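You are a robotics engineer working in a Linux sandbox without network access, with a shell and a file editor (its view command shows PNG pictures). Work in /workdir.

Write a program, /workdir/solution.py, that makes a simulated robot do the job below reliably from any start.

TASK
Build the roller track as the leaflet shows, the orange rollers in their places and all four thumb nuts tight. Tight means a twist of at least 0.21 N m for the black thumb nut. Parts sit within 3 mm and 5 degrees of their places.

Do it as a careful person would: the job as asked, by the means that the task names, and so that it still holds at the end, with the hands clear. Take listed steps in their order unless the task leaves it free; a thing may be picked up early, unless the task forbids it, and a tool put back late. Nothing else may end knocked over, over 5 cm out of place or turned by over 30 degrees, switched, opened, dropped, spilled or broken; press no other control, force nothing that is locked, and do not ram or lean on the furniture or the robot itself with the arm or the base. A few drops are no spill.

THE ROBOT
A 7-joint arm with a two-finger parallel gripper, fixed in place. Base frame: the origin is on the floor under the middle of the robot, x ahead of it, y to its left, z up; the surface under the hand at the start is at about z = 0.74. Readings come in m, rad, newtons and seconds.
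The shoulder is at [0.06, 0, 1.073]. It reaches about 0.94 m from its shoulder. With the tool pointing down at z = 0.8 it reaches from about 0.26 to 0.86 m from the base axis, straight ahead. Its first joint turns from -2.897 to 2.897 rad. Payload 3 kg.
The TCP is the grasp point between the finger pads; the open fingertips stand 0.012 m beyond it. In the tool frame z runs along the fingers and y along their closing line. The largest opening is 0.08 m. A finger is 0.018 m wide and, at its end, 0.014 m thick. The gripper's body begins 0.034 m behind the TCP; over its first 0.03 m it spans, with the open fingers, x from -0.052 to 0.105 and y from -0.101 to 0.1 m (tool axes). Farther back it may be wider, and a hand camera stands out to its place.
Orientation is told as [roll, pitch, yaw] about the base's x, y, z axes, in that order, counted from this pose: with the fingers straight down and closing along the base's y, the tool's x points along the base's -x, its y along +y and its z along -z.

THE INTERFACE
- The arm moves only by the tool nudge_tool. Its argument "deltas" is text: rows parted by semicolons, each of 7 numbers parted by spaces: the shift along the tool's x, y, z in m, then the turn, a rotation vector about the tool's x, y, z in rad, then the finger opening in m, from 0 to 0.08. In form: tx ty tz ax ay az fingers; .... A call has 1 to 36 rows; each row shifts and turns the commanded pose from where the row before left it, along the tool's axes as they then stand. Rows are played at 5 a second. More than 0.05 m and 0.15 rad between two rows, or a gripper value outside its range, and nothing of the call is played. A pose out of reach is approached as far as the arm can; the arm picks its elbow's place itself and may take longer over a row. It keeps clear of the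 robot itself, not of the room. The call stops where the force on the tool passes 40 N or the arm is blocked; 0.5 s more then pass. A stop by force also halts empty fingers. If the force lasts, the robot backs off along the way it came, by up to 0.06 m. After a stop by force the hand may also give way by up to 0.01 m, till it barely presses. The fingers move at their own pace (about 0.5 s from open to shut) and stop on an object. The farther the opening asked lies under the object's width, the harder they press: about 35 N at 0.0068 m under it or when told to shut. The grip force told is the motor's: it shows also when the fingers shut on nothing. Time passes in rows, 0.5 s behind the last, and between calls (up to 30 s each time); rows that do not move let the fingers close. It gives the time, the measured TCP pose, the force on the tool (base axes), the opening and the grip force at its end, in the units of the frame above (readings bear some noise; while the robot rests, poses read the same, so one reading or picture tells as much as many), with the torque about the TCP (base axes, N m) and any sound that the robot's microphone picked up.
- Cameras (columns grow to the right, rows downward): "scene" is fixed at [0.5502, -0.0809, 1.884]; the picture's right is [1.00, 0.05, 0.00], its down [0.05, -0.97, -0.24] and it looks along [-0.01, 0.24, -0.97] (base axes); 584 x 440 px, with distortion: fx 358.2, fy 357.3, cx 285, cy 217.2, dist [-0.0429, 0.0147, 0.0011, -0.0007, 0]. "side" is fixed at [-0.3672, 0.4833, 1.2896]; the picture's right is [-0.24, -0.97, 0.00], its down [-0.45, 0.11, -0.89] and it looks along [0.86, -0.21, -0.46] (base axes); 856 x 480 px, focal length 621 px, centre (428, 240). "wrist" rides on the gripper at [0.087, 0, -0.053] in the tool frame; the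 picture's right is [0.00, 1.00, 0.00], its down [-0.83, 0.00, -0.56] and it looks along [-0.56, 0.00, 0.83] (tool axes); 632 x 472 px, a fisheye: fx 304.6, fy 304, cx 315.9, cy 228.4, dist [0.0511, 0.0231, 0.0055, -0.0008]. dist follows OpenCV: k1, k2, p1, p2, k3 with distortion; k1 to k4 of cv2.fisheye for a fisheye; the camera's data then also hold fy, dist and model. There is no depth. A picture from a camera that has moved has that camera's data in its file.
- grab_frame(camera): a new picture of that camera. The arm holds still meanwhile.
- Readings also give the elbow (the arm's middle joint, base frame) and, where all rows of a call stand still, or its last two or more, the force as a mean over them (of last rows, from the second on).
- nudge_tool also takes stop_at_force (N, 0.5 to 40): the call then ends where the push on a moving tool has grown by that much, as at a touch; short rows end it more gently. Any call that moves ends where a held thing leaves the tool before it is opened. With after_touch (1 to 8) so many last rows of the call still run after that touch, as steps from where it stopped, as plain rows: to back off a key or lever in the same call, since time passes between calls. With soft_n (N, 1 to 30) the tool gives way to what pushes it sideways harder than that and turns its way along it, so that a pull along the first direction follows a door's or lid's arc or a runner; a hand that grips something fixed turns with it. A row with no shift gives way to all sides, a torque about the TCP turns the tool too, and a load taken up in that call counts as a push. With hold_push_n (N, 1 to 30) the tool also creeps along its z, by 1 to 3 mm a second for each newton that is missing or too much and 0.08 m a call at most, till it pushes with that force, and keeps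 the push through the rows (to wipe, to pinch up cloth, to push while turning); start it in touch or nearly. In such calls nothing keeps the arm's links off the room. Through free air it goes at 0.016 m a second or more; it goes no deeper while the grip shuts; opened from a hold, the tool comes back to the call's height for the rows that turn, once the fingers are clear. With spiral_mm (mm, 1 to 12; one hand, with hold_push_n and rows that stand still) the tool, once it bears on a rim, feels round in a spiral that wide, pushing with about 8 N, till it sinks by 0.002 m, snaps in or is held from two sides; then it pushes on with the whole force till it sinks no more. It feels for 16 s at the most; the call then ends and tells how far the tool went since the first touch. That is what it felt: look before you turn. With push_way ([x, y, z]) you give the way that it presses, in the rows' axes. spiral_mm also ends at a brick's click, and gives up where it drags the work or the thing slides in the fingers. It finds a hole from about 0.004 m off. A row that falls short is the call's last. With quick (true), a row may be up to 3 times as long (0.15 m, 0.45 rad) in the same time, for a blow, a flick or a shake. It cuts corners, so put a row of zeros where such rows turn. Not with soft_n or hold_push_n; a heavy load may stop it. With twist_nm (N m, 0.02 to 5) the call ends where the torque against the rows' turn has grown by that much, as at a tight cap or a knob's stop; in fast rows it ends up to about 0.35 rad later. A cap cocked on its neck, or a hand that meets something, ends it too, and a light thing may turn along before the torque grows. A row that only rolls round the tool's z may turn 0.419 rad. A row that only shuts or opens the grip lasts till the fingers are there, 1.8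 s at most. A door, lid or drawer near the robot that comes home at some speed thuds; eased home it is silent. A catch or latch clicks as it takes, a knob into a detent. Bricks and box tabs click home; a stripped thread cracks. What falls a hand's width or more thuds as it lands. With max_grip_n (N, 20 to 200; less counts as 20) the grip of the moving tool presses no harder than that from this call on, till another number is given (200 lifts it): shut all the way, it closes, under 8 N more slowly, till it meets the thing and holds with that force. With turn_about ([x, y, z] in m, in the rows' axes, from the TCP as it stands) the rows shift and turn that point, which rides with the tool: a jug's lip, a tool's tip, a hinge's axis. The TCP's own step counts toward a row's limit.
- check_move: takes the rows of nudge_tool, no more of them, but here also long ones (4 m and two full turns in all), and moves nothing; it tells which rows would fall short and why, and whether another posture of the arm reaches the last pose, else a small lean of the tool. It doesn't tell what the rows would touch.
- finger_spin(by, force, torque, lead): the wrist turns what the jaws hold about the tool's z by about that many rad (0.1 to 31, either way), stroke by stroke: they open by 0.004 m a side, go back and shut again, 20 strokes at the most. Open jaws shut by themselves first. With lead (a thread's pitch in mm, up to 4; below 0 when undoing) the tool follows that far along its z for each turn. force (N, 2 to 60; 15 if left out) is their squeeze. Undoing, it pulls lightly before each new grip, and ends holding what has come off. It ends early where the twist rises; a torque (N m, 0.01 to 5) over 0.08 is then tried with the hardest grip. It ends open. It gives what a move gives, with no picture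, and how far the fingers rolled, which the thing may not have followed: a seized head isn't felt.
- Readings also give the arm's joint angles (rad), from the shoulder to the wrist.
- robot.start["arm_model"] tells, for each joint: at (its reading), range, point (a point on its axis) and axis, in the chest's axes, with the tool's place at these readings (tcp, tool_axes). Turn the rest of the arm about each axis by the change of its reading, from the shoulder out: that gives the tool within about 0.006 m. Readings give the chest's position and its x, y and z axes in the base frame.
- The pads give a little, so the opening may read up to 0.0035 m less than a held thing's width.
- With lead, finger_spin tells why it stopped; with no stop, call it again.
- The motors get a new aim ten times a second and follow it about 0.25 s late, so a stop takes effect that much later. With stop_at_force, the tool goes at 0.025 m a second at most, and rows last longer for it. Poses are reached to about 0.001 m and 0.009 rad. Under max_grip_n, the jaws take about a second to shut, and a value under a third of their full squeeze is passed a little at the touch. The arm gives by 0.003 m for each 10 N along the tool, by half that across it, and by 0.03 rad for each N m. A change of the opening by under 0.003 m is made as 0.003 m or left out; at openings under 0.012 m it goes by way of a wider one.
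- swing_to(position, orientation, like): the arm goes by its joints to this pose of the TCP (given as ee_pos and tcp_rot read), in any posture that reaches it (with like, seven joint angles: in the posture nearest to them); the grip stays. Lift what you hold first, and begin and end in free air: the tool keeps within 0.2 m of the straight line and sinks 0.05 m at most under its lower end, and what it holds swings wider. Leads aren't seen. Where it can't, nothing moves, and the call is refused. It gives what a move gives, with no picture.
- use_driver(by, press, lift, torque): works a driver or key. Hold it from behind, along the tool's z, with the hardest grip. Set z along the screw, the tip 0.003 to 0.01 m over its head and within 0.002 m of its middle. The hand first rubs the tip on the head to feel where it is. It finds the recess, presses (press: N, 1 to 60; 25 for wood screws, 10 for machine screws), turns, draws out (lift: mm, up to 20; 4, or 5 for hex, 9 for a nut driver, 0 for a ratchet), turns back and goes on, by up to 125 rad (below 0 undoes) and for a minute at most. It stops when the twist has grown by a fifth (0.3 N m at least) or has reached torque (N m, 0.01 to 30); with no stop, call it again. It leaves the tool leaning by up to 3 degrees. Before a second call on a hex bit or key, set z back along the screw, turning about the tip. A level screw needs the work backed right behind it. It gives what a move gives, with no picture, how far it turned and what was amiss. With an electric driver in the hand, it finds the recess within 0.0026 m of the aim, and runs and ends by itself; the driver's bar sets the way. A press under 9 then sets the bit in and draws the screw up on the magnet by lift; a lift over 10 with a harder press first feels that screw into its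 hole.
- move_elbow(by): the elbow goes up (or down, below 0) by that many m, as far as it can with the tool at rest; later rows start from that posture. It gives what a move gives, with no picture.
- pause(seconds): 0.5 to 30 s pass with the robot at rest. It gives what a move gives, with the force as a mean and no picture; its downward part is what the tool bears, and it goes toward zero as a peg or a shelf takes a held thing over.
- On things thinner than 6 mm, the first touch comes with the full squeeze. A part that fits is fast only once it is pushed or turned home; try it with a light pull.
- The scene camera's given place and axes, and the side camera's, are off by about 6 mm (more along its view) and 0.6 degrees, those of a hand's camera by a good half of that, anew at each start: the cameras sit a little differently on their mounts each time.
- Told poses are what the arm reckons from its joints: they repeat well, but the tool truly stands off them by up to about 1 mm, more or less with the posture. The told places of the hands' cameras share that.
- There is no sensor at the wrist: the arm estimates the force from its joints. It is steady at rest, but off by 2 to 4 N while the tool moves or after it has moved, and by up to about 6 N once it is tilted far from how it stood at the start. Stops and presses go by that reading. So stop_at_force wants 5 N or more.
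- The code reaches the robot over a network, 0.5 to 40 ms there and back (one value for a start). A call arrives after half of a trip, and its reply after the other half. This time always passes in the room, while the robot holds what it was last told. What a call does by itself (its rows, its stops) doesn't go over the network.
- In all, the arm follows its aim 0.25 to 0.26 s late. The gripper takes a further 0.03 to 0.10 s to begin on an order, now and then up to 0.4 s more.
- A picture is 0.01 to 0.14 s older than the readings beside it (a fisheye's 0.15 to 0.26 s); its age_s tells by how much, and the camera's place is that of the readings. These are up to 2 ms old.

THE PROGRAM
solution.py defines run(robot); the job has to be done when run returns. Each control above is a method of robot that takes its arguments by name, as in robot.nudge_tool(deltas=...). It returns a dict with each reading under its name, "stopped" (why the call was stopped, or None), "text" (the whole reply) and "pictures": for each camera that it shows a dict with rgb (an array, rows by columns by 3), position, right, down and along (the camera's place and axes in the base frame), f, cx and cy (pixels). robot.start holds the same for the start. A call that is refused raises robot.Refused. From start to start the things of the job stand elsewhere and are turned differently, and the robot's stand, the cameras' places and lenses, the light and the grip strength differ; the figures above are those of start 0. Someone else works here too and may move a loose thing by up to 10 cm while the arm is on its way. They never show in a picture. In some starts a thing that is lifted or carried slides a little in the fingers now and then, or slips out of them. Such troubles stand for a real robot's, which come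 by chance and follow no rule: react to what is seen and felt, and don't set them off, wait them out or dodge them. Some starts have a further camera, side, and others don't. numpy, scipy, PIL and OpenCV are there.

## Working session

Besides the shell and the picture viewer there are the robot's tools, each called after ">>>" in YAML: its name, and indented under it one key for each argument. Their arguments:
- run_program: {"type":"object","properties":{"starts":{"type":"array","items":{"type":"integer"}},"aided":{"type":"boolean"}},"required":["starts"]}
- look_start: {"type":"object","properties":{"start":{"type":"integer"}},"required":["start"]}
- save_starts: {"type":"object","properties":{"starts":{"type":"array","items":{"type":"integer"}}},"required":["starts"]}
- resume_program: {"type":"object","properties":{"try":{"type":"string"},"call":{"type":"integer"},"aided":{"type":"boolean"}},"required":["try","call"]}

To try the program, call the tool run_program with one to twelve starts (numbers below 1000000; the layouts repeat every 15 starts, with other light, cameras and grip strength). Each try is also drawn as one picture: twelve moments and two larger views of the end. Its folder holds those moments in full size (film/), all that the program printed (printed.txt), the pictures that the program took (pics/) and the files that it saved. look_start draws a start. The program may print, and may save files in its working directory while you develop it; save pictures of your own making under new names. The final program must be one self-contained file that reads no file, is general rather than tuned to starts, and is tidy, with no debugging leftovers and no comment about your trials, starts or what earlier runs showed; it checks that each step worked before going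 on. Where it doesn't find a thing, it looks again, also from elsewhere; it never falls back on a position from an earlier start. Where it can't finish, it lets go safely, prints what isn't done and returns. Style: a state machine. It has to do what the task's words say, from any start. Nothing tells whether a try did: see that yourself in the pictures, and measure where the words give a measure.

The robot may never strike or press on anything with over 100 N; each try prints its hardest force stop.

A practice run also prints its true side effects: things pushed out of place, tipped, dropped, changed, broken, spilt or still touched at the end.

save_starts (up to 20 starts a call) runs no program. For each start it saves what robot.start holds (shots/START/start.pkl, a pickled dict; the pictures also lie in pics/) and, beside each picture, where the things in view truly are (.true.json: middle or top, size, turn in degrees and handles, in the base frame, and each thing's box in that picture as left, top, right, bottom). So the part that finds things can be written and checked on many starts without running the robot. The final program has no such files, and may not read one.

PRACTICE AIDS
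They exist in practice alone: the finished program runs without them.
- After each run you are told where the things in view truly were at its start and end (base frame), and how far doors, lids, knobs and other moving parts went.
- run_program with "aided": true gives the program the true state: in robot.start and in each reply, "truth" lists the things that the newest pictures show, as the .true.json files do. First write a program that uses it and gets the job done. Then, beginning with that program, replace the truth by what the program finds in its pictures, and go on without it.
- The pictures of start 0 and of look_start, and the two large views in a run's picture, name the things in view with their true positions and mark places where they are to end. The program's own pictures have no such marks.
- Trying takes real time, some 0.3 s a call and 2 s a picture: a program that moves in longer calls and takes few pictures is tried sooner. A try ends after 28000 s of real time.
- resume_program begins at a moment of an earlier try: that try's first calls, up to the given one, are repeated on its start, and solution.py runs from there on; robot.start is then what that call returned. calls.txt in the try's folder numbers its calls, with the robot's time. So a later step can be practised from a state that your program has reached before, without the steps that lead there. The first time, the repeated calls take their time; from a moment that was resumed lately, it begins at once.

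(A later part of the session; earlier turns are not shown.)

```bash
cd /workdir && wc -l src/*.py && cat mk.sh && cat devrun.py && ls ex runs | head -100
```

```text
  195 src/a_geometry.py
  296 src/b_view.py
   74 src/c_shapes.py
   99 src/c_tparts.py
  102 src/d_arm.py
   85 src/e_map.py
  163 src/f_kinds.py
  110 src/g_survey.py
  246 src/h_plan.py
  114 src/i_measure.py
  309 src/j_builder.py
 1793 total
#!/bin/bash
# development build: program + dev wrapper (+ extras)
cat src/[a-y]_*.py devrun.py "$@" > solution.py

# ---- development wrapper
import builtins as _b, pickle as _pk, time as _tm, traceback as _tb
np.set_printoptions(suppress=True, linewidth=200, precision=4)
_log = open('log.txt', 'w')
def print(*a, **k):
    _b.print(*a, **k, file=_log); _log.flush()
_D = dict(pics=0, calls=0, t=0, notes=[], snaps=[])
def note(*a):
    print('!!', *a); _D['notes'].append(' '.join(map(str, a)))
class Logged:
    def __init__(s, robot):
        s._r = robot; s.start = robot.start; s.Refused = robot.Refused; s.truth = robot.start.get('truth')
    def __getattr__(s, name):
        f = getattr(s._r, name)
        def g(**k):
            _D['calls'] += 1; n = _D['calls']
            o = f(**k)
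            if o.get('truth'): s.truth = o['truth']
            kk = ' '.join(f'{a}={b}' for a, b in k.items() if a != 'deltas')
            if name == 'grab_frame': _D['pics'] += 1; print(f'   #{n} grab {_D["pics"]}')
            elif 'ee_pos' in o:
                _D['t'] = o['time_s']
                print(f'   #{n}', name.replace('nudge_tool', ''), len(k.get('deltas', '').split(';')), kk, 't', o['time_s'], o['ee_pos'], o['tcp_rot'], 'F', o['force'], 'T', o['wrist_torque'], 'w', o['width'], o['grasp_force'], 'STOP' if o['stopped'] else '')
                extra = [l for l in o['text'].split('\n') if l and not l.startswith(('time_s', 'ee_pos', 'tcp_rot', 'force:', 'wrist_torque', 'width', 'grasp_force', 'joint', 'elbow', 'chest', 'truth', 'mean force'))]
                if any(w in o['text'] for w in ('crack', 'thud', 'sound', 'click')): _D['notes'].append('SOUND@%d' % _D['pics'])
                if 'spiral_mm' in k: _D['notes'].append('spiral@%d' % _D['pics'])
                if extra: print('      |', ' | '.join(extra)[:400])
            else: print(f'   #{n} {name}', o['text'][:500])
            return o
        return g
def _diff(a, b):
    d = inverse(a) @ b
    return '[%s mm; %s deg]' % (' '.join('%.1f' % v for v in d[:3, 3] * 1e3), ' '.join('%.1f' % v for v in turn_of(d[:3, :3]) / DEG))
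def _spy(name):
    f = globals()[name]
    def g(views, thing, *a, **k):
        _D['fits'] = []
        out = f(views, thing, *a, **k); fits = _D['fits']; fit = max(fits, key=Fit.quality)
        ref = getattr(thing, 'pose', thing); vs = views if isinstance(views, list) else [views]
        res = fit.pose if out is None else getattr(out, 'pose', out)
        if name == 'fit_held': ref = vs[0].tool @ ref; res = res if out is None else vs[0].tool @ res
        print('  ', name, f'@{_D["pics"]}', 'OK' if out is not None else 'FAIL', 'q', *['%.2f' % x.quality() for x in fits], 'n', *[f'{(fit.groups == k).sum()}:{fit.share(k):.1f}' for k in np.unique(fit.groups)], _diff(ref, res), *([_diff(ref, fits[-1].pose)] if name == 'fit_held' and len(fits) > 1 else []))
        _D['snaps'].append(dict(fn=name, pic=_D['pics'], call=_D['calls'], kind=getattr(getattr(thing, 'kind', None), 'name', 'frame'), guess=ref, fit=res, q=fit.quality(), ok=out is not None,
                                views=[dict(told=v.told, pose=v.pose, covers=[(b.pose, b.half) for b in v.covers], blockers=[(b.pose, b.half) for b in v.blockers]) for v in vs]))
        if out is None: _D['notes'].append(f'{name}-fail@{_D["pics"]}')
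        return out
    globals()[name] = g
def _keep(name):
    f = globals()[name]
    def g(*a, **k):
        _D['depth'] = _D.get('depth', 0) + 1; out = f(*a, **k); _D['depth'] -= 1
        if not _D['depth']: _D.setdefault('fits', []).append(out)
        return out
    globals()[name] = g
for _n in ('fit_pose', 'refit'): _keep(_n)
for _n in ('fit_frame', 'fit_lying', 'fit_held', 'fit_seated'): _spy(_n)
_USUAL = dict(find_frame='SURVEY', survey='CHOOSE', choose='INSPECT FINISH', inspect='GRASP', grasp='CARRY', carry='ALIGN', align='INSERT', insert='RELEASE', release='CHECK', check='CHOOSE REACH_NUT', reach_nut='TURN_NUT', turn_nut='TURN_NUT CHECK_NUT', check_nut='CHOOSE')
def _bench(b):
    seats = [s for st in b.steps for s in st]
    return dict(frame=b.frame, filled=[seats.index(s) for s in b.filled], loose=[(p.kind.name, p.pose) for p in b.loose], boards=[p.pose for p in b.boards],
                leaflet=b.leaflet and (b.leaflet.pose, b.leaflet.half), wood=b.wood.astype(np.float32), shunned=list(b.shunned))
def _state(name):
    f = getattr(Builder, name)
    def g(s):
        t0 = _tm.process_time(); print('==', name.upper(), s.plan.kind.name if s.plan and name not in ('choose', 'survey') else '')
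        if _D.get('until') and _D['until'](s): raise KeyboardInterrupt
        out = f(s); b = s.bench
        if out is not None and out.name not in _USUAL.get(name, ''): note(f'{name}>{out.name}', s.plan.kind.name if s.plan else '', f'@{_D["pics"]}')
        if name == 'reach_nut' and s.stroke: print('   stroke tilt %.0f first %.2f last %.2f' % (s.stroke.tilt / DEG, s.stroke.first, s.stroke.last))
        if name == 'turn_nut': print('   left %.1f stalls %d' % (s.turn_left, s.stalls))
        if name == 'check_nut': _D['notes'].append('nut %.0f' % s.turn_left)
        if name == 'check' and s.plan.seat.is_seat and s.plan.seat not in b.filled: note('unseated', s.plan.kind.name, f'@{_D["pics"]}')
        if name == 'survey':
            print('   mount', _diff(np.eye(4), s.arm.mount), 'frame', b.frame[:3, 3], yaw_of(b.frame) / DEG, 'cpu %.0f' % (_tm.process_time() - t0))
            for p in b.loose: print('     ', p.kind.name, p.pose[:3, 3], 'yaw %.0f slant %.0f' % (yaw_of(p.pose) / DEG, np.arccos(min(1, p.pose[2, 2])) / DEG))
        if name in ('survey', 'choose'): _D['snaps'].append(dict(fn=name, pic=_D['pics'], call=_D['calls'], bench=_bench(b), mount=s.arm.mount, table=s.table))
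        if name == 'choose' and out.name == 'INSPECT':
            p = s.plan; print('   plan', p.kind.name, 'from', p.lying[:3, 3], 'to', p.goal[:3, 3], 'offset %.0f tilt %.0f short %.0f' % (-p.hold[0, 3] * 1e3, np.arctan2(-p.hold[0, 2], -p.hold[2, 2]) / DEG, p.short * 1e3))
        return out
    setattr(Builder, name, g)
for _s in State: _state(_s.name.lower())
def run(robot):
    b = Builder(Logged(robot))
    try: b.run()
    except KeyboardInterrupt: note('until')
    except Exception: print(_tb.format_exc()); note('CRASH', _tb.format_exc()[-300:])
    _pk.dump(_D['snaps'], open('snaps.pkl', 'wb'))
    _b.print(f"filled {len(b.bench.filled)} tight {len(b.tight)} t {_D['t']} pics {_D['pics']} cpu {_tm.process_time():.0f};", '; '.join(_D['notes'])[:700])
ex:
common.py
e2.py
e3.py
e4.py
e5.py
e6.py
e7.py
s1.py
u1.py

runs:
002_start1
003_start0
005_start0
006_start0
007_start0
008_start0
009_start0
010_start0
011_start0
012_start0
013_start0
013_start1
013_start2
013_start3
013_start4
013_start5
013_start6
013_start7
014_start10
014_start11
014_start12
014_start13
014_start14
014_start8
014_start9
015_start0
015_start3
015_start6
016_start0
016_start13
016_start3
016_start4
016_start6
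016_start8
017_start0
017_start3
017_start8
018_start1
018_start10
018_start11
018_start12
018_start13
018_start14
018_start2
018_start4
018_start5
018_start6
018_start7
018_start9
```

```bash
cd /workdir && cat src/a_geometry.py src/b_view.py src/c_shapes.py src/c_tparts.py
```

```text
import copy
from dataclasses import dataclass
from enum import Enum, auto
from functools import cache, cached_property, partial
from itertools import product

import cv2
import numpy as np
from scipy.ndimage import maximum_filter
from scipy.optimize import linear_sum_assignment
from scipy.spatial.transform import Rotation

# ------------------------------------------------------------------ geometry

X, Y, Z = np.eye(3)
DEG = np.pi / 180
FINGERS_DOWN = np.diag([-1.0, 1.0, -1.0])


def turn(vector):
    return Rotation.from_rotvec(vector).as_matrix()


def turn_of(matrix):
    return Rotation.from_matrix(matrix).as_rotvec()


def turn_between(a, b):
    """The shortest turn that takes one direction to another."""
    axis = np.cross(a, b)
    return turn(unit(axis) * np.arctan2(np.linalg.norm(axis), a @ b))


def pose(place=(0, 0, 0), axes=np.eye(3)):
    result = np.eye(4)
    result[:3, :3], result[:3, 3] = axes, place
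    return result


def flat_pose(place, yaw):
    return pose(place, turn(Z * yaw))


def inverse(a):
    return pose(-a[:3, :3].T @ a[:3, 3], a[:3, :3].T)


def apply(a, points):
    return np.asarray(points) @ a[:3, :3].T + a[:3, 3]


def shifted(a, step):
    return pose(a[:3, 3] + step, a[:3, :3])


def raised(a, by):
    return shifted(a, Z * by)


def changed(a, step):
    """The pose after a shift and a turn along and about its own axes."""
    return a @ pose(step[:3], turn(step[3:6]))


def yaw_of(a):
    return np.arctan2(a[1, 0], a[0, 0])


def wrap(angle):
    return (angle + np.pi) % (2 * np.pi) - np.pi


def heading(yaw):
    return np.array([np.cos(yaw), np.sin(yaw), 0.0])


def unit(vectors):
    return vectors / np.maximum(np.linalg.norm(vectors, axis=-1, keepdims=True), 1e-12)


def gap(a, b):
    """The level distance between two points."""
    return float(np.hypot(a[0] - b[0], a[1] - b[1]))


def hand_axes(yaw, tilt=0.0, lean=0.0):
    """Tool axes: the camera faces along yaw, tilt raises its side, lean swings the fingers to the left."""
    return turn(Z * yaw) @ turn(X * lean) @ turn(Y * tilt) @ FINGERS_DOWN


@dataclass
class Box:
    pose: np.ndarray
    half: np.ndarray

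    @staticmethod
    def spanning(xs, ys, zs):
        ends = np.array([xs, ys, zs], float)
        return Box(pose(ends.mean(1)), abs(ends[:, 1] - ends[:, 0]) / 2)

    def at(self, carrier):
        return Box(carrier @ self.pose, self.half)

    def grown(self, margin):
        return Box(self.pose, self.half + margin)

    def pieces(self, most):
        """The corners of each piece, when the box is cut into pieces no longer than most."""
        cuts = np.stack(np.meshgrid(*[np.linspace(-h, h, int(2 * h / most) + 2) for h in self.half]), -1)
        corners = np.lib.stride_tricks.sliding_window_view(apply(self.pose, cuts), (2, 2, 2), (0, 1, 2))
        return corners.reshape(-1, 3, 8).transpose(0, 2, 1)

    def distance(self, points):
        """Signed distances of the points from the surface."""
        over = abs(apply(inverse(self.pose), points)) - self.half
        return np.linalg.norm(np.maximum(over, 0), axis=-1) + np.minimum(over.max(-1), 0)

    def blocks(self, eye, points, beyond=1.0):
        """Which sight lines from the eye to the points, prolonged by that factor, meet the box."""
        into = inverse(self.pose)
        start = apply(into, eye)
        way = apply(into, points) - start
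        way = np.where(abs(way) < 1e-12, 1e-12, way)
        a, b = (-self.half - start) / way, (self.half - start) / way
        enter, leave = np.minimum(a, b).max(-1), np.maximum(a, b).min(-1)
        return (enter < leave) & (enter < beyond) & (leave > 0)

    def skin(self, step):
        """Points all over the surface."""
        ticks = [np.linspace(-h, h, int(2 * h / step) + 2) for h in self.half]
        faces = [np.stack(np.meshgrid(*[tick[[0, -1]] if k == flat else tick for k, tick in enumerate(ticks)]), -1)
                 for flat in range(3)]
        return apply(self.pose, np.concatenate([face.reshape(-1, 3) for face in faces]))


def cylinder_skin(axis, radius, half, step):
    """Points all over a cylinder about an axis through the origin."""
    angle = np.arange(0, 2 * np.pi, step / radius)[:, None]
    spokes = np.cos(angle) * Y + np.sin(angle) * np.cross(axis, Y)
    rings = [(radius, along) for along in np.linspace(-half, half, int(2 * half / step) + 2)]
    rings += [(size, along) for size in np.arange(0, radius, step) for along in (-half, half)]
    return np.concatenate([size * spokes + along * axis for size, along in rings])


def hidden(boxes, eye, points, beyond=1.0):
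    result = np.zeros(np.shape(points)[:-1], bool)
    for box in boxes:
        result |= box.blocks(eye, points, beyond)
    return result


# ------------------------------------------------------------------ the robot's build

SHOULDER = np.array([0.06, 0.0, 1.073])
FINGERTIP = 0.012
CAMERA_IN_HAND = pose([0.0866, 0.0, -0.0532], np.array([[0, -0.827, -0.5622], [1, 0, 0], [0, -0.5622, 0.827]]))
HAND_BODY = [Box.spanning((-0.023, 0.023), (-0.102, 0.102), (-0.050, -0.034)),
             Box.spanning((-0.029, 0.029), (-0.104, 0.104), (-0.100, -0.050))]
PALM = Box.spanning((-0.023, 0.020), (-0.104, 0.104), (-0.100, -0.035))
HAND_FITTINGS = [Box.spanning((-0.053, -0.025), (-0.018, 0.018), (-0.085, -0.041)),
                 Box.spanning((0.073, 0.114), (-0.015, 0.015), (-0.087, -0.046)),
                 Box.spanning((0.025, 0.080), (-0.008, 0.008), (-0.100, -0.068)),
                 Box.spanning((-0.050, 0.050), (-0.050, 0.050), (-0.220, -0.100))]


def finger_boxes(opening):
    boxes = []
    for side in (-1, 1):
        for thick, ys, zs in ((0.009, (0.0, 0.0145), (-0.006, FINGERTIP)), (0.010, (0.006, 0.021), (-0.015, -0.004)),
                              (0.011, (0.012, 0.027), (-0.034, -0.013))):
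            boxes.append(Box.spanning((-thick, thick), side * (opening / 2 + np.array(ys)), zs))
    return boxes


def wrist_of(tools):
    """Where the wrist is, from the shoulder, at one pose of the tool or at many."""
    return tools[..., :3, 3] - 0.207 * tools[..., :3, 2] - SHOULDER


def reach_left(tools):
    """How much farther the arm could stretch."""
    wrist = wrist_of(tools)
    along = (wrist * tools[..., :3, 2]).sum(-1)
    return 0.7194 - np.hypot(np.sqrt((wrist ** 2).sum(-1) - along ** 2) - 0.088, along)


def bearing(tools):
    """The direction from the shoulder to the wrist."""
    wrist = wrist_of(tools)
    return np.arctan2(wrist[..., 1], wrist[..., 0])


def wrist_turn(tools):
    """How far the hand is turned from facing away from the shoulder, counted the way its last joint can go."""
    return wrap(np.arctan2(-tools[..., 0, 1], tools[..., 1, 1]) - bearing(tools) - 0.785) + 0.785

# ------------------------------------------------------------------ pictures and edge fitting

BLUE = (-1.0, 0.0, 1.0)
YELLOW = (0.0, 1.0, -1.6)
RED = (1.0, -2.0, 0.0)
BRIGHT = (0.5, 0.5, 0.5)
DARK = (-0.8, -0.7, -0.4)
ANY = (0.0, 0.0, 0.0)


def sample(image, pixels):
    """An image's values at a table of pixels."""
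    if pixels.size == 0:
        return np.zeros(pixels.shape[:2] + image.shape[2:])
    return cv2.remap(image, np.ascontiguousarray(pixels, np.float32), None, cv2.INTER_LINEAR)


def contrast(inner, outer, colour, light):
    """How clearly the two sides of edges differ in the way that their colours ask for, at this brightness."""
    drop = inner - outer
    return np.where(colour.any(-1), (drop * colour).sum(-1), np.linalg.norm(drop, axis=-1)) / np.sqrt(light + 20)


class View:
    """A picture with its camera. For the wrist camera, mount is its true pose within its told pose."""

    def __init__(self, picture, mount=np.eye(4), opening=None):
        axes = np.array([picture["right"], picture["down"], picture["along"]], float).T
        self.told = pose(picture["position"], Rotation.from_matrix(axes).as_matrix())
        self.pose = self.told @ mount
        self.focal = np.array([picture["f"], picture.get("fy", picture["f"])], float)
        self.centre = np.array([picture["cx"], picture["cy"]], float)
        self.dist = np.array(picture.get("dist", np.zeros(5)), float)
        self.fisheye = picture.get("model") == "fisheye"
        self.image = cv2.GaussianBlur(np.asarray(picture["rgb"], np.float32), (0, 0), 0.7)
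        self.tool = None if opening is None else self.told @ inverse(CAMERA_IN_HAND)
        self.covers = []      # boxes whose whole part of the picture is left out
        self.blockers = []    # boxes that hide what lies behind them
        if opening is not None:
            self.covers = [box.grown(0.0008).at(self.tool) for box in finger_boxes(opening)]
            self.covers.append(PALM.at(self.tool))

    @property
    def eye(self):
        return self.pose[:3, 3]

    @cached_property
    def clear(self):
        """For each pixel, whether it shows the room rather than the hand."""
        mask = self.holds(np.dstack(np.meshgrid(*map(np.arange, self.image.shape[1::-1])))).astype(np.float32)
        for box in self.covers:
            for corners in self.project(box.pieces(0.03)):
                cv2.fillConvexPoly(mask, cv2.convexHull(corners.astype(np.int32)), 0)
        return mask

    def moved(self, new_pose):
        other = copy.copy(self)
        other.pose = new_pose
        other.__dict__.pop("clear", None)
        return other

    def without(self, boxes):
        """The view, less the parts of its picture that show the boxes."""
        other = self.moved(self.pose)
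        other.covers = [*self.covers, *boxes]
        return other

    def behind(self, boxes):
        """The view, less whatever the boxes hide."""
        other = copy.copy(self)
        other.blockers = [*self.blockers, *boxes]
        return other

    def project(self, points):
        x, y, z = np.moveaxis(apply(inverse(self.pose), points), -1, 0)
        k = self.dist
        if self.fisheye:
            radius = np.hypot(x, y) + 1e-12
            angle = np.minimum(np.arctan2(radius, z), 1.5)
            scale = angle * np.polyval([k[3], k[2], k[1], k[0], 1], angle ** 2) / radius
            a, b = x * scale, y * scale
        else:
            z = np.maximum(z, 0.6 * np.hypot(x, y) + 1e-6)
            a, b = x / z, y / z
            r2 = a * a + b * b
            scale = np.polyval([k[4], k[1], k[0], 1], r2)
            a, b = (a * scale + 2 * k[2] * a * b + k[3] * (r2 + 2 * a * a),
                    b * scale + k[2] * (r2 + 2 * b * b) + 2 * k[3] * a * b)
        return np.stack([a, b], -1) * self.focal + self.centre

    def holds(self, pixels, border=3):
        """Which pixels lie within the picture."""
        size = np.array(self.image.shape[1::-1])
        inside = ((pixels > border) & (pixels < size - 1 - border)).all(-1)
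        if self.fisheye:
            inside &= np.linalg.norm(pixels - self.centre, axis=-1) < 1.17 * self.focal[0] - border
        return inside

    def sees(self, points):
        return self.holds(self.project(points)) & ~hidden(self.covers + self.blockers, self.eye, points)

    def colours(self, pixels):
        return sample(self.image, pixels)


@dataclass
class Edges:
    """Sample points on a shape's visible edges, in its own axes."""
    points: np.ndarray
    along: np.ndarray
    inward: np.ndarray
    colour: np.ndarray   # the mix of red, green and blue that is stronger on the inward side, or ANY
    group: np.ndarray

    @staticmethod
    def line(a, b, inward, count, colour=ANY, group=0):
        a, b = np.array(a, float), np.array(b, float)
        share = (np.arange(count)[:, None] + 0.7) / (count + 0.4)
        return Edges(a + share * (b - a), np.tile(unit(b - a), (count, 1)), np.tile(inward, (count, 1)),
                     np.tile(colour, (count, 1)), np.full(count, group))

    @staticmethod
    def circle(middle, axis, radius, count, colour=ANY, group=0, side=0):
        """A rim. Inward is toward its middle or, with side, along its axis."""
        u = unit(np.cross(axis, Y))
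        angle = (np.arange(count)[:, None] + 0.5) * 2 * np.pi / count
        spoke = np.cos(angle) * u + np.sin(angle) * np.cross(axis, u)
        return Edges(middle + radius * spoke, np.cross(axis, spoke), np.tile(side * axis, (count, 1)) if side else -spoke,
                     np.tile(colour, (count, 1)), np.full(count, group))

    @staticmethod
    def flanks(eye, axis, ends, radius, count, colour=ANY, group=0):
        """The two outlines of a cylinder about an axis through the origin."""
        toward = eye - (eye @ axis) * axis
        cosine = min(radius / max(np.linalg.norm(toward), 1e-6), 0.99)
        lines = []
        for sign in (-1, 1):
            spoke = cosine * unit(toward) + sign * np.sqrt(1 - cosine ** 2) * np.cross(axis, unit(toward))
            lines.append(Edges.line(ends[0] * axis + radius * spoke, ends[1] * axis + radius * spoke, -spoke, count,
                                    colour, group))
        return Edges.joined(lines)

    @staticmethod
    def silhouette(eye, surface, count, colour=ANY, group=0):
        """The outline of a stout solid about the origin, from points all over its surface."""
        u = unit(np.cross(eye, [0.1, 0.2, 0.9]))
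        v = np.cross(unit(eye), u)
        flat = (surface @ u + 1j * surface @ v) / ((eye - surface) @ unit(eye))
        sector = (np.angle(flat) % (2 * np.pi) * count / (2 * np.pi)).astype(int) % count
        order = np.lexsort((abs(flat), sector))
        rim = order[np.r_[np.diff(sector[order]) > 0, True]]
        way = np.roll(flat[rim], -1) - np.roll(flat[rim], 1)
        along = unit(way.real[:, None] * u + way.imag[:, None] * v)
        return Edges(surface[rim], along, np.cross(unit(eye), along), np.tile(colour, (len(rim), 1)),
                     np.full(len(rim), group))

    @staticmethod
    def joined(parts):
        return Edges(*[np.concatenate(values) for values in zip(*[vars(part).values() for part in parts])])

    def at(self, carrier):
        axes = carrier[:3, :3].T
        return Edges(apply(carrier, self.points), self.along @ axes, self.inward @ axes, self.colour, self.group)

    def only(self, keep):
        return Edges(*[values[keep] for values in vars(self).values()])

    def outward(self, eye):
        """Directions across the edges and across the sight lines, pointing off the inward side."""
        across = unit(np.cross(self.points - eye, self.along))
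        return across * -np.sign((across * self.inward).sum(1))[:, None]


def edges_in_view(view, outline, place):
    """The edges that the view shows of a shape at this pose, with their pixels and outward normals."""
    eye = apply(inverse(place), view.eye)
    edges = outline(eye)
    outward = edges.outward(eye)
    margin = outward * np.linalg.norm(edges.points - eye, axis=1)[:, None] * 2 / view.focal[0]
    keep = view.sees(apply(place, edges.points + margin)) & view.sees(apply(place, edges.points - margin))
    edges, outward = edges.only(keep), outward[keep]
    pixels = view.project(apply(place, edges.points))
    normals = unit(view.project(apply(place, edges.points + 1e-4 * edges.along)) - pixels)[:, ::-1] * [1, -1]
    normals *= np.sign(((view.project(apply(place, edges.points + 1e-4 * outward)) - pixels) * normals).sum(1))[:, None]
    return edges, pixels, normals


def edge_strength(view, edges, pixels, normals, reach):
    """How much like its edge the picture looks across each sample point: offsets in pixels, and strengths."""
    offsets = np.arange(-reach - 1, reach + 1.01, 0.5)
    spots = pixels[:, None] + offsets[None, :, None] * normals[:, None]
    sideways = normals[:, None, ::-1] * [1, -1]
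    profile = sum(view.colours(spots + k * sideways) for k in (-1, 0, 1)) / 3
    strength = contrast(profile[:, :-4], profile[:, 4:], edges.colour[:, None], profile.mean((1, 2))[:, None])
    return offsets[2:-2], strength * view.holds(spots[:, 2:-2], 1)


@dataclass
class Matches:
    edges: Edges
    pixels: np.ndarray
    normals: np.ndarray
    weights: np.ndarray

    def misses(self, view, place):
        return ((view.project(apply(place, self.edges.points)) - self.pixels) * self.normals).sum(1)


def match_edges(view, outline, place, reach):
    """For each visible sample point, the best edge in the picture within reach pixels of it."""
    edges, pixels, normals = edges_in_view(view, outline, place)
    offsets, strength = edge_strength(view, edges, pixels, normals, reach + 0.5)
    left, middle, right = strength[:, :-2], strength[:, 1:-1], strength[:, 2:]
    peaks = np.where((middle >= left) & (middle > right), middle, 0)
    best = np.argmax(peaks * np.exp(-0.5 * (offsets[1:-1] / reach) ** 2), axis=1)
    a, b, c, height = (values[np.arange(len(best)), best] for values in (left, middle, right, peaks))
    found = offsets[1:-1][best] + np.clip(0.25 * (a - c) / np.minimum(a - 2 * b + c, -1e-9), -0.5, 0.5)
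    return Matches(edges, pixels + found[:, None] * normals, normals, np.clip(height - 0.4, 0, 1))


def solve(misses, weights, start, spread, noise):
    """Robust least squares. misses(x) are in pixels, and x is held to zero with these standard deviations."""
    x = start.copy()
    now = misses(x)
    slopes = np.stack([(misses(x + 1e-5 * step) - now) / 1e-5 for step in np.eye(len(x))], 1)
    for _ in range(6):
        rest = now + slopes @ (x - start)
        trust = weights / (1 + (rest / noise) ** 2) ** 2
        normal = slopes.T @ (slopes * trust[:, None]) + np.diag(1 / spread ** 2)
        x -= np.linalg.solve(normal, slopes.T @ (trust * rest) + x / spread ** 2)
    return x, np.sqrt(np.diag(np.linalg.inv(normal)))


@dataclass
class Fit:
    pose: np.ndarray
    doubt: np.ndarray    # standard deviations of its shifts and turns
    hits: np.ndarray     # for each sample point, how well an edge lies on it
    groups: np.ndarray

    def share(self, *groups):
        """The share of the visible sample points (of these groups) that lie on an edge."""
        hits = self.hits[np.isin(self.groups, groups)] if groups else self.hits
        return float(hits.sum() / max(len(hits), 4))

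    def quality(self):
        """Like the share of all points, but small groups count for more."""
        return (self.share() + float(np.mean([self.share(group) for group in np.unique(self.groups)] or 0))) / 2


def fit_pose(views, outline, guess, spread, reaches=(6, 4, 2.5, 1.5, 1.5), start=None):
    """Lays a shape's edges onto the pictures. It may leave the guess by spread along and about its own axes."""
    x = np.zeros(6) if start is None else np.array(start, float)
    spread = np.maximum(spread, 1e-6)
    for reach in reaches:
        matches = [match_edges(view, outline, changed(guess, x), reach) for view in views]
        weights = np.concatenate([m.weights for m in matches])

        def misses(step):
            return np.concatenate([m.misses(view, changed(guess, step)) for m, view in zip(matches, views)])

        x, doubt = solve(misses, weights, x, spread, 0.6 * reach)
    hits = np.minimum(2 * weights, 1) * (abs(misses(x)) < 1.2)
    return Fit(changed(guess, x), doubt, hits, np.concatenate([m.edges.group for m in matches]))


def edges_met(view, outline, guess, steps, margin):
    """For each of many small changes of a pose (rows of steps), how many edges it meets, group by group."""
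    eye = apply(inverse(changed(guess, steps.mean(0))), view.eye)
    edges = outline(eye)
    across = edges.outward(eye) * (margin + np.linalg.norm(edges.points - eye, axis=1)[:, None] / view.focal[0])
    turns = Rotation.from_rotvec(-steps[:, 3:]).as_matrix()
    inner, outer = (view.project(apply(guess, points @ turns + steps[:, None, :3]))
                    for points in (edges.points - across, edges.points + across))
    sides = view.colours(inner), view.colours(outer)
    met = np.tanh(np.maximum(contrast(*sides, edges.colour, sum(sides).mean(-1) / 2), 0) / 4)
    seen = sample(view.clear, inner) * sample(view.clear, outer)
    groups = [seen * (edges.group == group) for group in np.unique(edges.group)]
    return sum((met * among).sum(1) / np.sqrt(among.sum(1) + 4) for among in groups)


def search_pose(views, outline, guess, steps, margin=0.0007):
    """The change of a pose, among the rows of steps, that meets the most edges."""
    scores = [sum(edges_met(view, outline, guess, some, margin) for view in views) for some in np.array_split(steps, 7)]
    return steps[np.concatenate(scores).argmax()]


def step_grid(**ranges):
    """Rows of pose changes, such as x=(limit, step), for the shifts x, y, z and the turns roll, pitch, yaw."""
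    axes = []
    for name in ("x", "y", "z", "roll", "pitch", "yaw"):
        limit, step = ranges.get(name, (0, 1))
        axes.append(np.arange(-round(limit / step), round(limit / step) + 1) * step)
    return np.stack(np.meshgrid(*axes, indexing="ij"), -1).reshape(-1, 6)


# ------------------------------------------------------------------ the track's frame

TABLE = 0.740
# The frame's own axes: the origin lies in the middle of its bars' top faces, x runs toward the end stop's slot.
FRAME_HEIGHT = 0.045
FRAME_END, BAR_INNER, BAR_OUTER, BAR_DEPTH = 0.161, 0.092, 0.114, 0.041
NOTCHES = -0.009 + 0.044 * np.arange(-3, 4)
SLOT = 0.149
STUDS = [np.array([x, y, 0.0]) for y in (-0.103, 0.103) for x in (-0.119, 0.101)]
STUD_TOP = 0.054
BARS = [Box.spanning((-FRAME_END, FRAME_END), (side * BAR_INNER, side * BAR_OUTER), (-BAR_DEPTH, 0)) for side in (-1, 1)]
STUD_BOXES = [Box(pose(stud + Z * STUD_TOP / 2), np.array([0.0045, 0.0045, STUD_TOP / 2])) for stud in STUDS]
CROSS_BARS = [Box.spanning((x - 0.0125, x + 0.0125), (-BAR_INNER, BAR_INNER), (-0.041, -0.024)) for x in (-0.119, 0.101)]
LONG_EDGE, END_EDGE, NOTCH_EDGE, SLOT_EDGE, STUD_EDGE, PART_EDGE = range(6)


def frame_edges():
    lines = []
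    cuts = [-FRAME_END, *[x + side * 0.0043 for x in NOTCHES for side in (-1, 1)], SLOT - 0.0043]
    for s in (-1, 1):
        inner, outer = s * BAR_INNER, s * BAR_OUTER
        lines.append(Edges.line((-FRAME_END, outer, 0), (cuts[-1], outer, 0), (0, -s, -1), 50, BLUE))
        for y, way in ((inner, s), (outer, -s)):
            lines.append(Edges.line((-FRAME_END, y, -BAR_DEPTH), (FRAME_END, y, -BAR_DEPTH), (0, way, 1), 50, BLUE))
        for a, b in zip(cuts[::2], cuts[1::2]):
            lines.append(Edges.line((a, inner, 0), (b, inner, 0), (0, s, -1), 5, BLUE))
        for x, way in ((-FRAME_END, 1), (FRAME_END, -1)):
            for z, up in ((0, -1), (-BAR_DEPTH, 1)):
                lines.append(Edges.line((x, inner, z), (x, outer, z), (way, 0, up), 7, BLUE, END_EDGE))
            for y, across in ((inner, s), (outer, -s)):
                lines.append(Edges.line((x, y, -BAR_DEPTH), (x, y, 0), (way, across, 0), 10, BLUE, END_EDGE))
        for way in (-1, 1):
            for x in NOTCHES + way * 0.0043:
                lines.append(Edges.line((x, inner, 0), (x, s * 0.104, 0), way * X, 3, (0, 0, 1), NOTCH_EDGE))
            x = SLOT + way * 0.0039
            lines.append(Edges.line((x, inner, 0), (x, outer, 0), way * X, 6, (0, 0, 1), SLOT_EDGE))
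    return Edges.joined(lines)


FRAME_EDGES = frame_edges()


def frame_outline(eye):
    """The blue bars' outline, and the rims of the notch walls that face the eye."""
    edges = FRAME_EDGES
    sight = edges.points - eye
    beside = edges.outward(eye)
    outline = ~hidden(BARS, eye, edges.points + 0.0002 * beside, 9)
    outline &= ~hidden(BARS, eye, edges.points + 0.01 * np.linalg.norm(sight, axis=1)[:, None] * beside, 9)
    facing = (sight * edges.inward).sum(1) > 0.25 * abs(sight[:, 2])
    keep = np.where(edges.group < NOTCH_EDGE, outline, facing)
    return edges.only(keep & ~hidden(STUD_BOXES + CROSS_BARS, eye, edges.points - 0.002 * unit(sight)))


def calibrate(views, frame):
    """Finds the wrist camera's true mount, and the frame's pose, from pictures of the frame from several sides."""
    spread = np.r_[[0.006] * 3, [0.015] * 3, 0.05, 0.05, 0.00003, 0.002, 0.002, 0.1, [0.0003] * 3 * len(views)]
    x = np.zeros(len(spread))

    def placed(x):
        return [view.moved(shifted(changed(view.told, x[:6]), x[12 + 3 * k:15 + 3 * k])) for k, view in enumerate(views)]

    for reach in (9, 6, 4, 2.5, 1.5, 1.5):
        matches = [match_edges(view, frame_outline, changed(frame, x[6:12]), reach) for view in placed(x)]

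        def misses(x):
            return np.concatenate([m.misses(view, changed(frame, x[6:12])) for m, view in zip(matches, placed(x))])

        weights = np.concatenate([m.weights for m in matches])
        x, doubt = solve(misses, weights, x, spread, 0.6 * reach)
    share = np.mean(np.minimum(2 * weights, 1) * (abs(misses(x)) < 1.2))
    return changed(np.eye(4), x[:6]), changed(frame, x[6:12]), share


# ------------------------------------------------------------------ the loose parts
# A part's origin lies in its middle. Long parts run along their x; spacers and nuts stand along their z.

SIDES, ENDS, HOLES = range(3)
HOLE_X = 0.110


def roller_outline(eye):
    """The tube's flanks, and the lines where it meets its black caps."""
    parts = [Edges.flanks(eye, X, (-0.084, 0.084), 0.014, 40, ANY, SIDES)]
    for s in (-1, 1):
        rim = Edges.circle(s * 0.085 * X, X, 0.014, 32, BRIGHT, ENDS, -s)
        parts.append(rim.only((rim.points * [0, 1, 1] * unit(eye - rim.points)).sum(1) > 0.003))
    return Edges.joined(parts)


def plate_outline(profile, half_width, colour, eye):
    """The outline of a plate of one colour. Its profile is convex, and runs from x on toward z."""
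    corners = np.insert(np.array(profile, float), 1, 0, axis=1)
    runs = np.roll(corners, -1, 0) - corners
    normals = unit(np.cross(Y, runs))
    facing = ((eye - corners) * normals).sum(1) > 0
    lines = []
    for k, (corner, run) in enumerate(zip(corners, runs)):
        if facing[k] != facing[k - 1]:
            lines.append(Edges.line(corner - 0.8 * half_width * Y, corner + 0.8 * half_width * Y,
                                    -normals[k] - normals[k - 1], 8, colour, ENDS))
        for side in (-Y, Y):
            if facing[k] != (eye @ side > half_width):
                start = corner + half_width * side
                lines.append(Edges.line(start, start + run, -normals[k] - side, int(np.linalg.norm(run) * 140) + 1,
                                        colour, SIDES if abs(run[0]) > 0.1 else ENDS))
    return Edges.joined(lines)


def bar_holes(height):
    return [Edges.circle(np.array([s * HOLE_X, 0, height]), Z, 0.0049, 16, DARK, HOLES) for s in (-1, 1)]


def keeper_outline(eye):
    top = [(-0.145, 0.0029), (0.145, 0.0029), (0.145, 0.003), (-0.145, 0.003)]
    return Edges.joined([plate_outline(top, 0.011, ANY, eye), *bar_holes(0.003)])


def rail_outline(eye):
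    profile = [(-0.145, -0.006), (0.145, -0.006), (0.145, 0.006), (-0.145, 0.006)]
    return Edges.joined([plate_outline(profile, 0.011, YELLOW, eye), *bar_holes(0.006)])


def stop_outline(eye, radius=0.009):
    arc = [(0.114 - radius * (1 - np.cos(a)), 0.0375 - radius * (1 - np.sin(a))) for a in np.linspace(0, np.pi / 2, 5)]
    return plate_outline([(-0.114, -0.0375), (0.114, -0.0375), *arc, *[(-x, z) for x, z in arc[::-1]]], 0.004, RED, eye)


def spacer_outline(eye):
    up = 1 if eye[2] > 0 else -1
    end = Z * up * 0.011
    rim = Edges.circle(end, Z, 0.009, 24, ANY, ENDS)
    foot = Edges.circle(-end, Z, 0.009, 24, ANY, ENDS)
    foot.inward = np.tile(Z * up, (24, 1))
    facing = (foot.points[:, :2] * (eye - foot.points)[:, :2]).sum(1) > 0.002 * np.linalg.norm(eye)
    parts = [rim.only(~facing), foot.only(facing)]
    if abs(eye[2]) - 0.011 > 0.25 * np.linalg.norm(eye):
        parts.append(Edges.circle(end, Z, 0.0048, 16, DARK, HOLES))
    else:
        parts[0] = rim.only(facing if abs(eye[2]) < 0.011 else ~facing)
    if np.hypot(*eye[:2]) > 0.25 * abs(eye[2]):
        parts.append(Edges.flanks(eye, Z, (-0.010, 0.010), 0.009, int(10 * np.hypot(*unit(eye)[:2])), ANY, SIDES))
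    return Edges.joined(parts)


def nut_surface(top=0.009, low=-0.0017, base=0.01305, lobe=0.00187, fillet=0.0024):
    angle = np.arange(192) * 2 * np.pi / 192
    spokes = np.stack([np.cos(angle), np.sin(angle), 0 * angle], 1)
    radius = base + lobe * abs(np.cos(4 * angle))[:, None]
    rings = [spokes * (radius - fillet * (1 - np.cos(a))) + Z * (top - fillet * (1 - np.sin(a))) for a in np.linspace(0, 1.5, 5)]
    rings += [spokes * radius + Z * z for z in np.linspace(low, top - fillet, 8)[:-1]]
    return np.concatenate(rings)


NUT_SURFACE = nut_surface()


def nut_outline(eye):
    parts = [Edges.silhouette(eye, NUT_SURFACE, 48, DARK, SIDES)]
    if eye[2] - 0.009 > 0.2 * np.linalg.norm(eye):
        parts.append(Edges.circle(Z * 0.009, Z, 0.0042, 16, (-1.5, -1.5, -1.5), HOLES))
    return Edges.joined(parts)


def leaflet_outline(eye):
    """The leaflet's origin lies in the middle of its bottom edge."""
    return Edges.joined([Edges.line((-0.21, 0, 0), (0.21, 0, 0), Z, 40, BRIGHT, SIDES),
                         *[Edges.line((s * 0.21, 0, 0), (s * 0.21, 0, 0.2), -s * X, 20, BRIGHT, ENDS) for s in (-1, 1)]])


def board_outline(eye):
    return plate_outline([(-0.182, 0.0039), (0.182, 0.0039), (0.182, 0.004), (-0.182, 0.004)], 0.022, BRIGHT, eye)
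```

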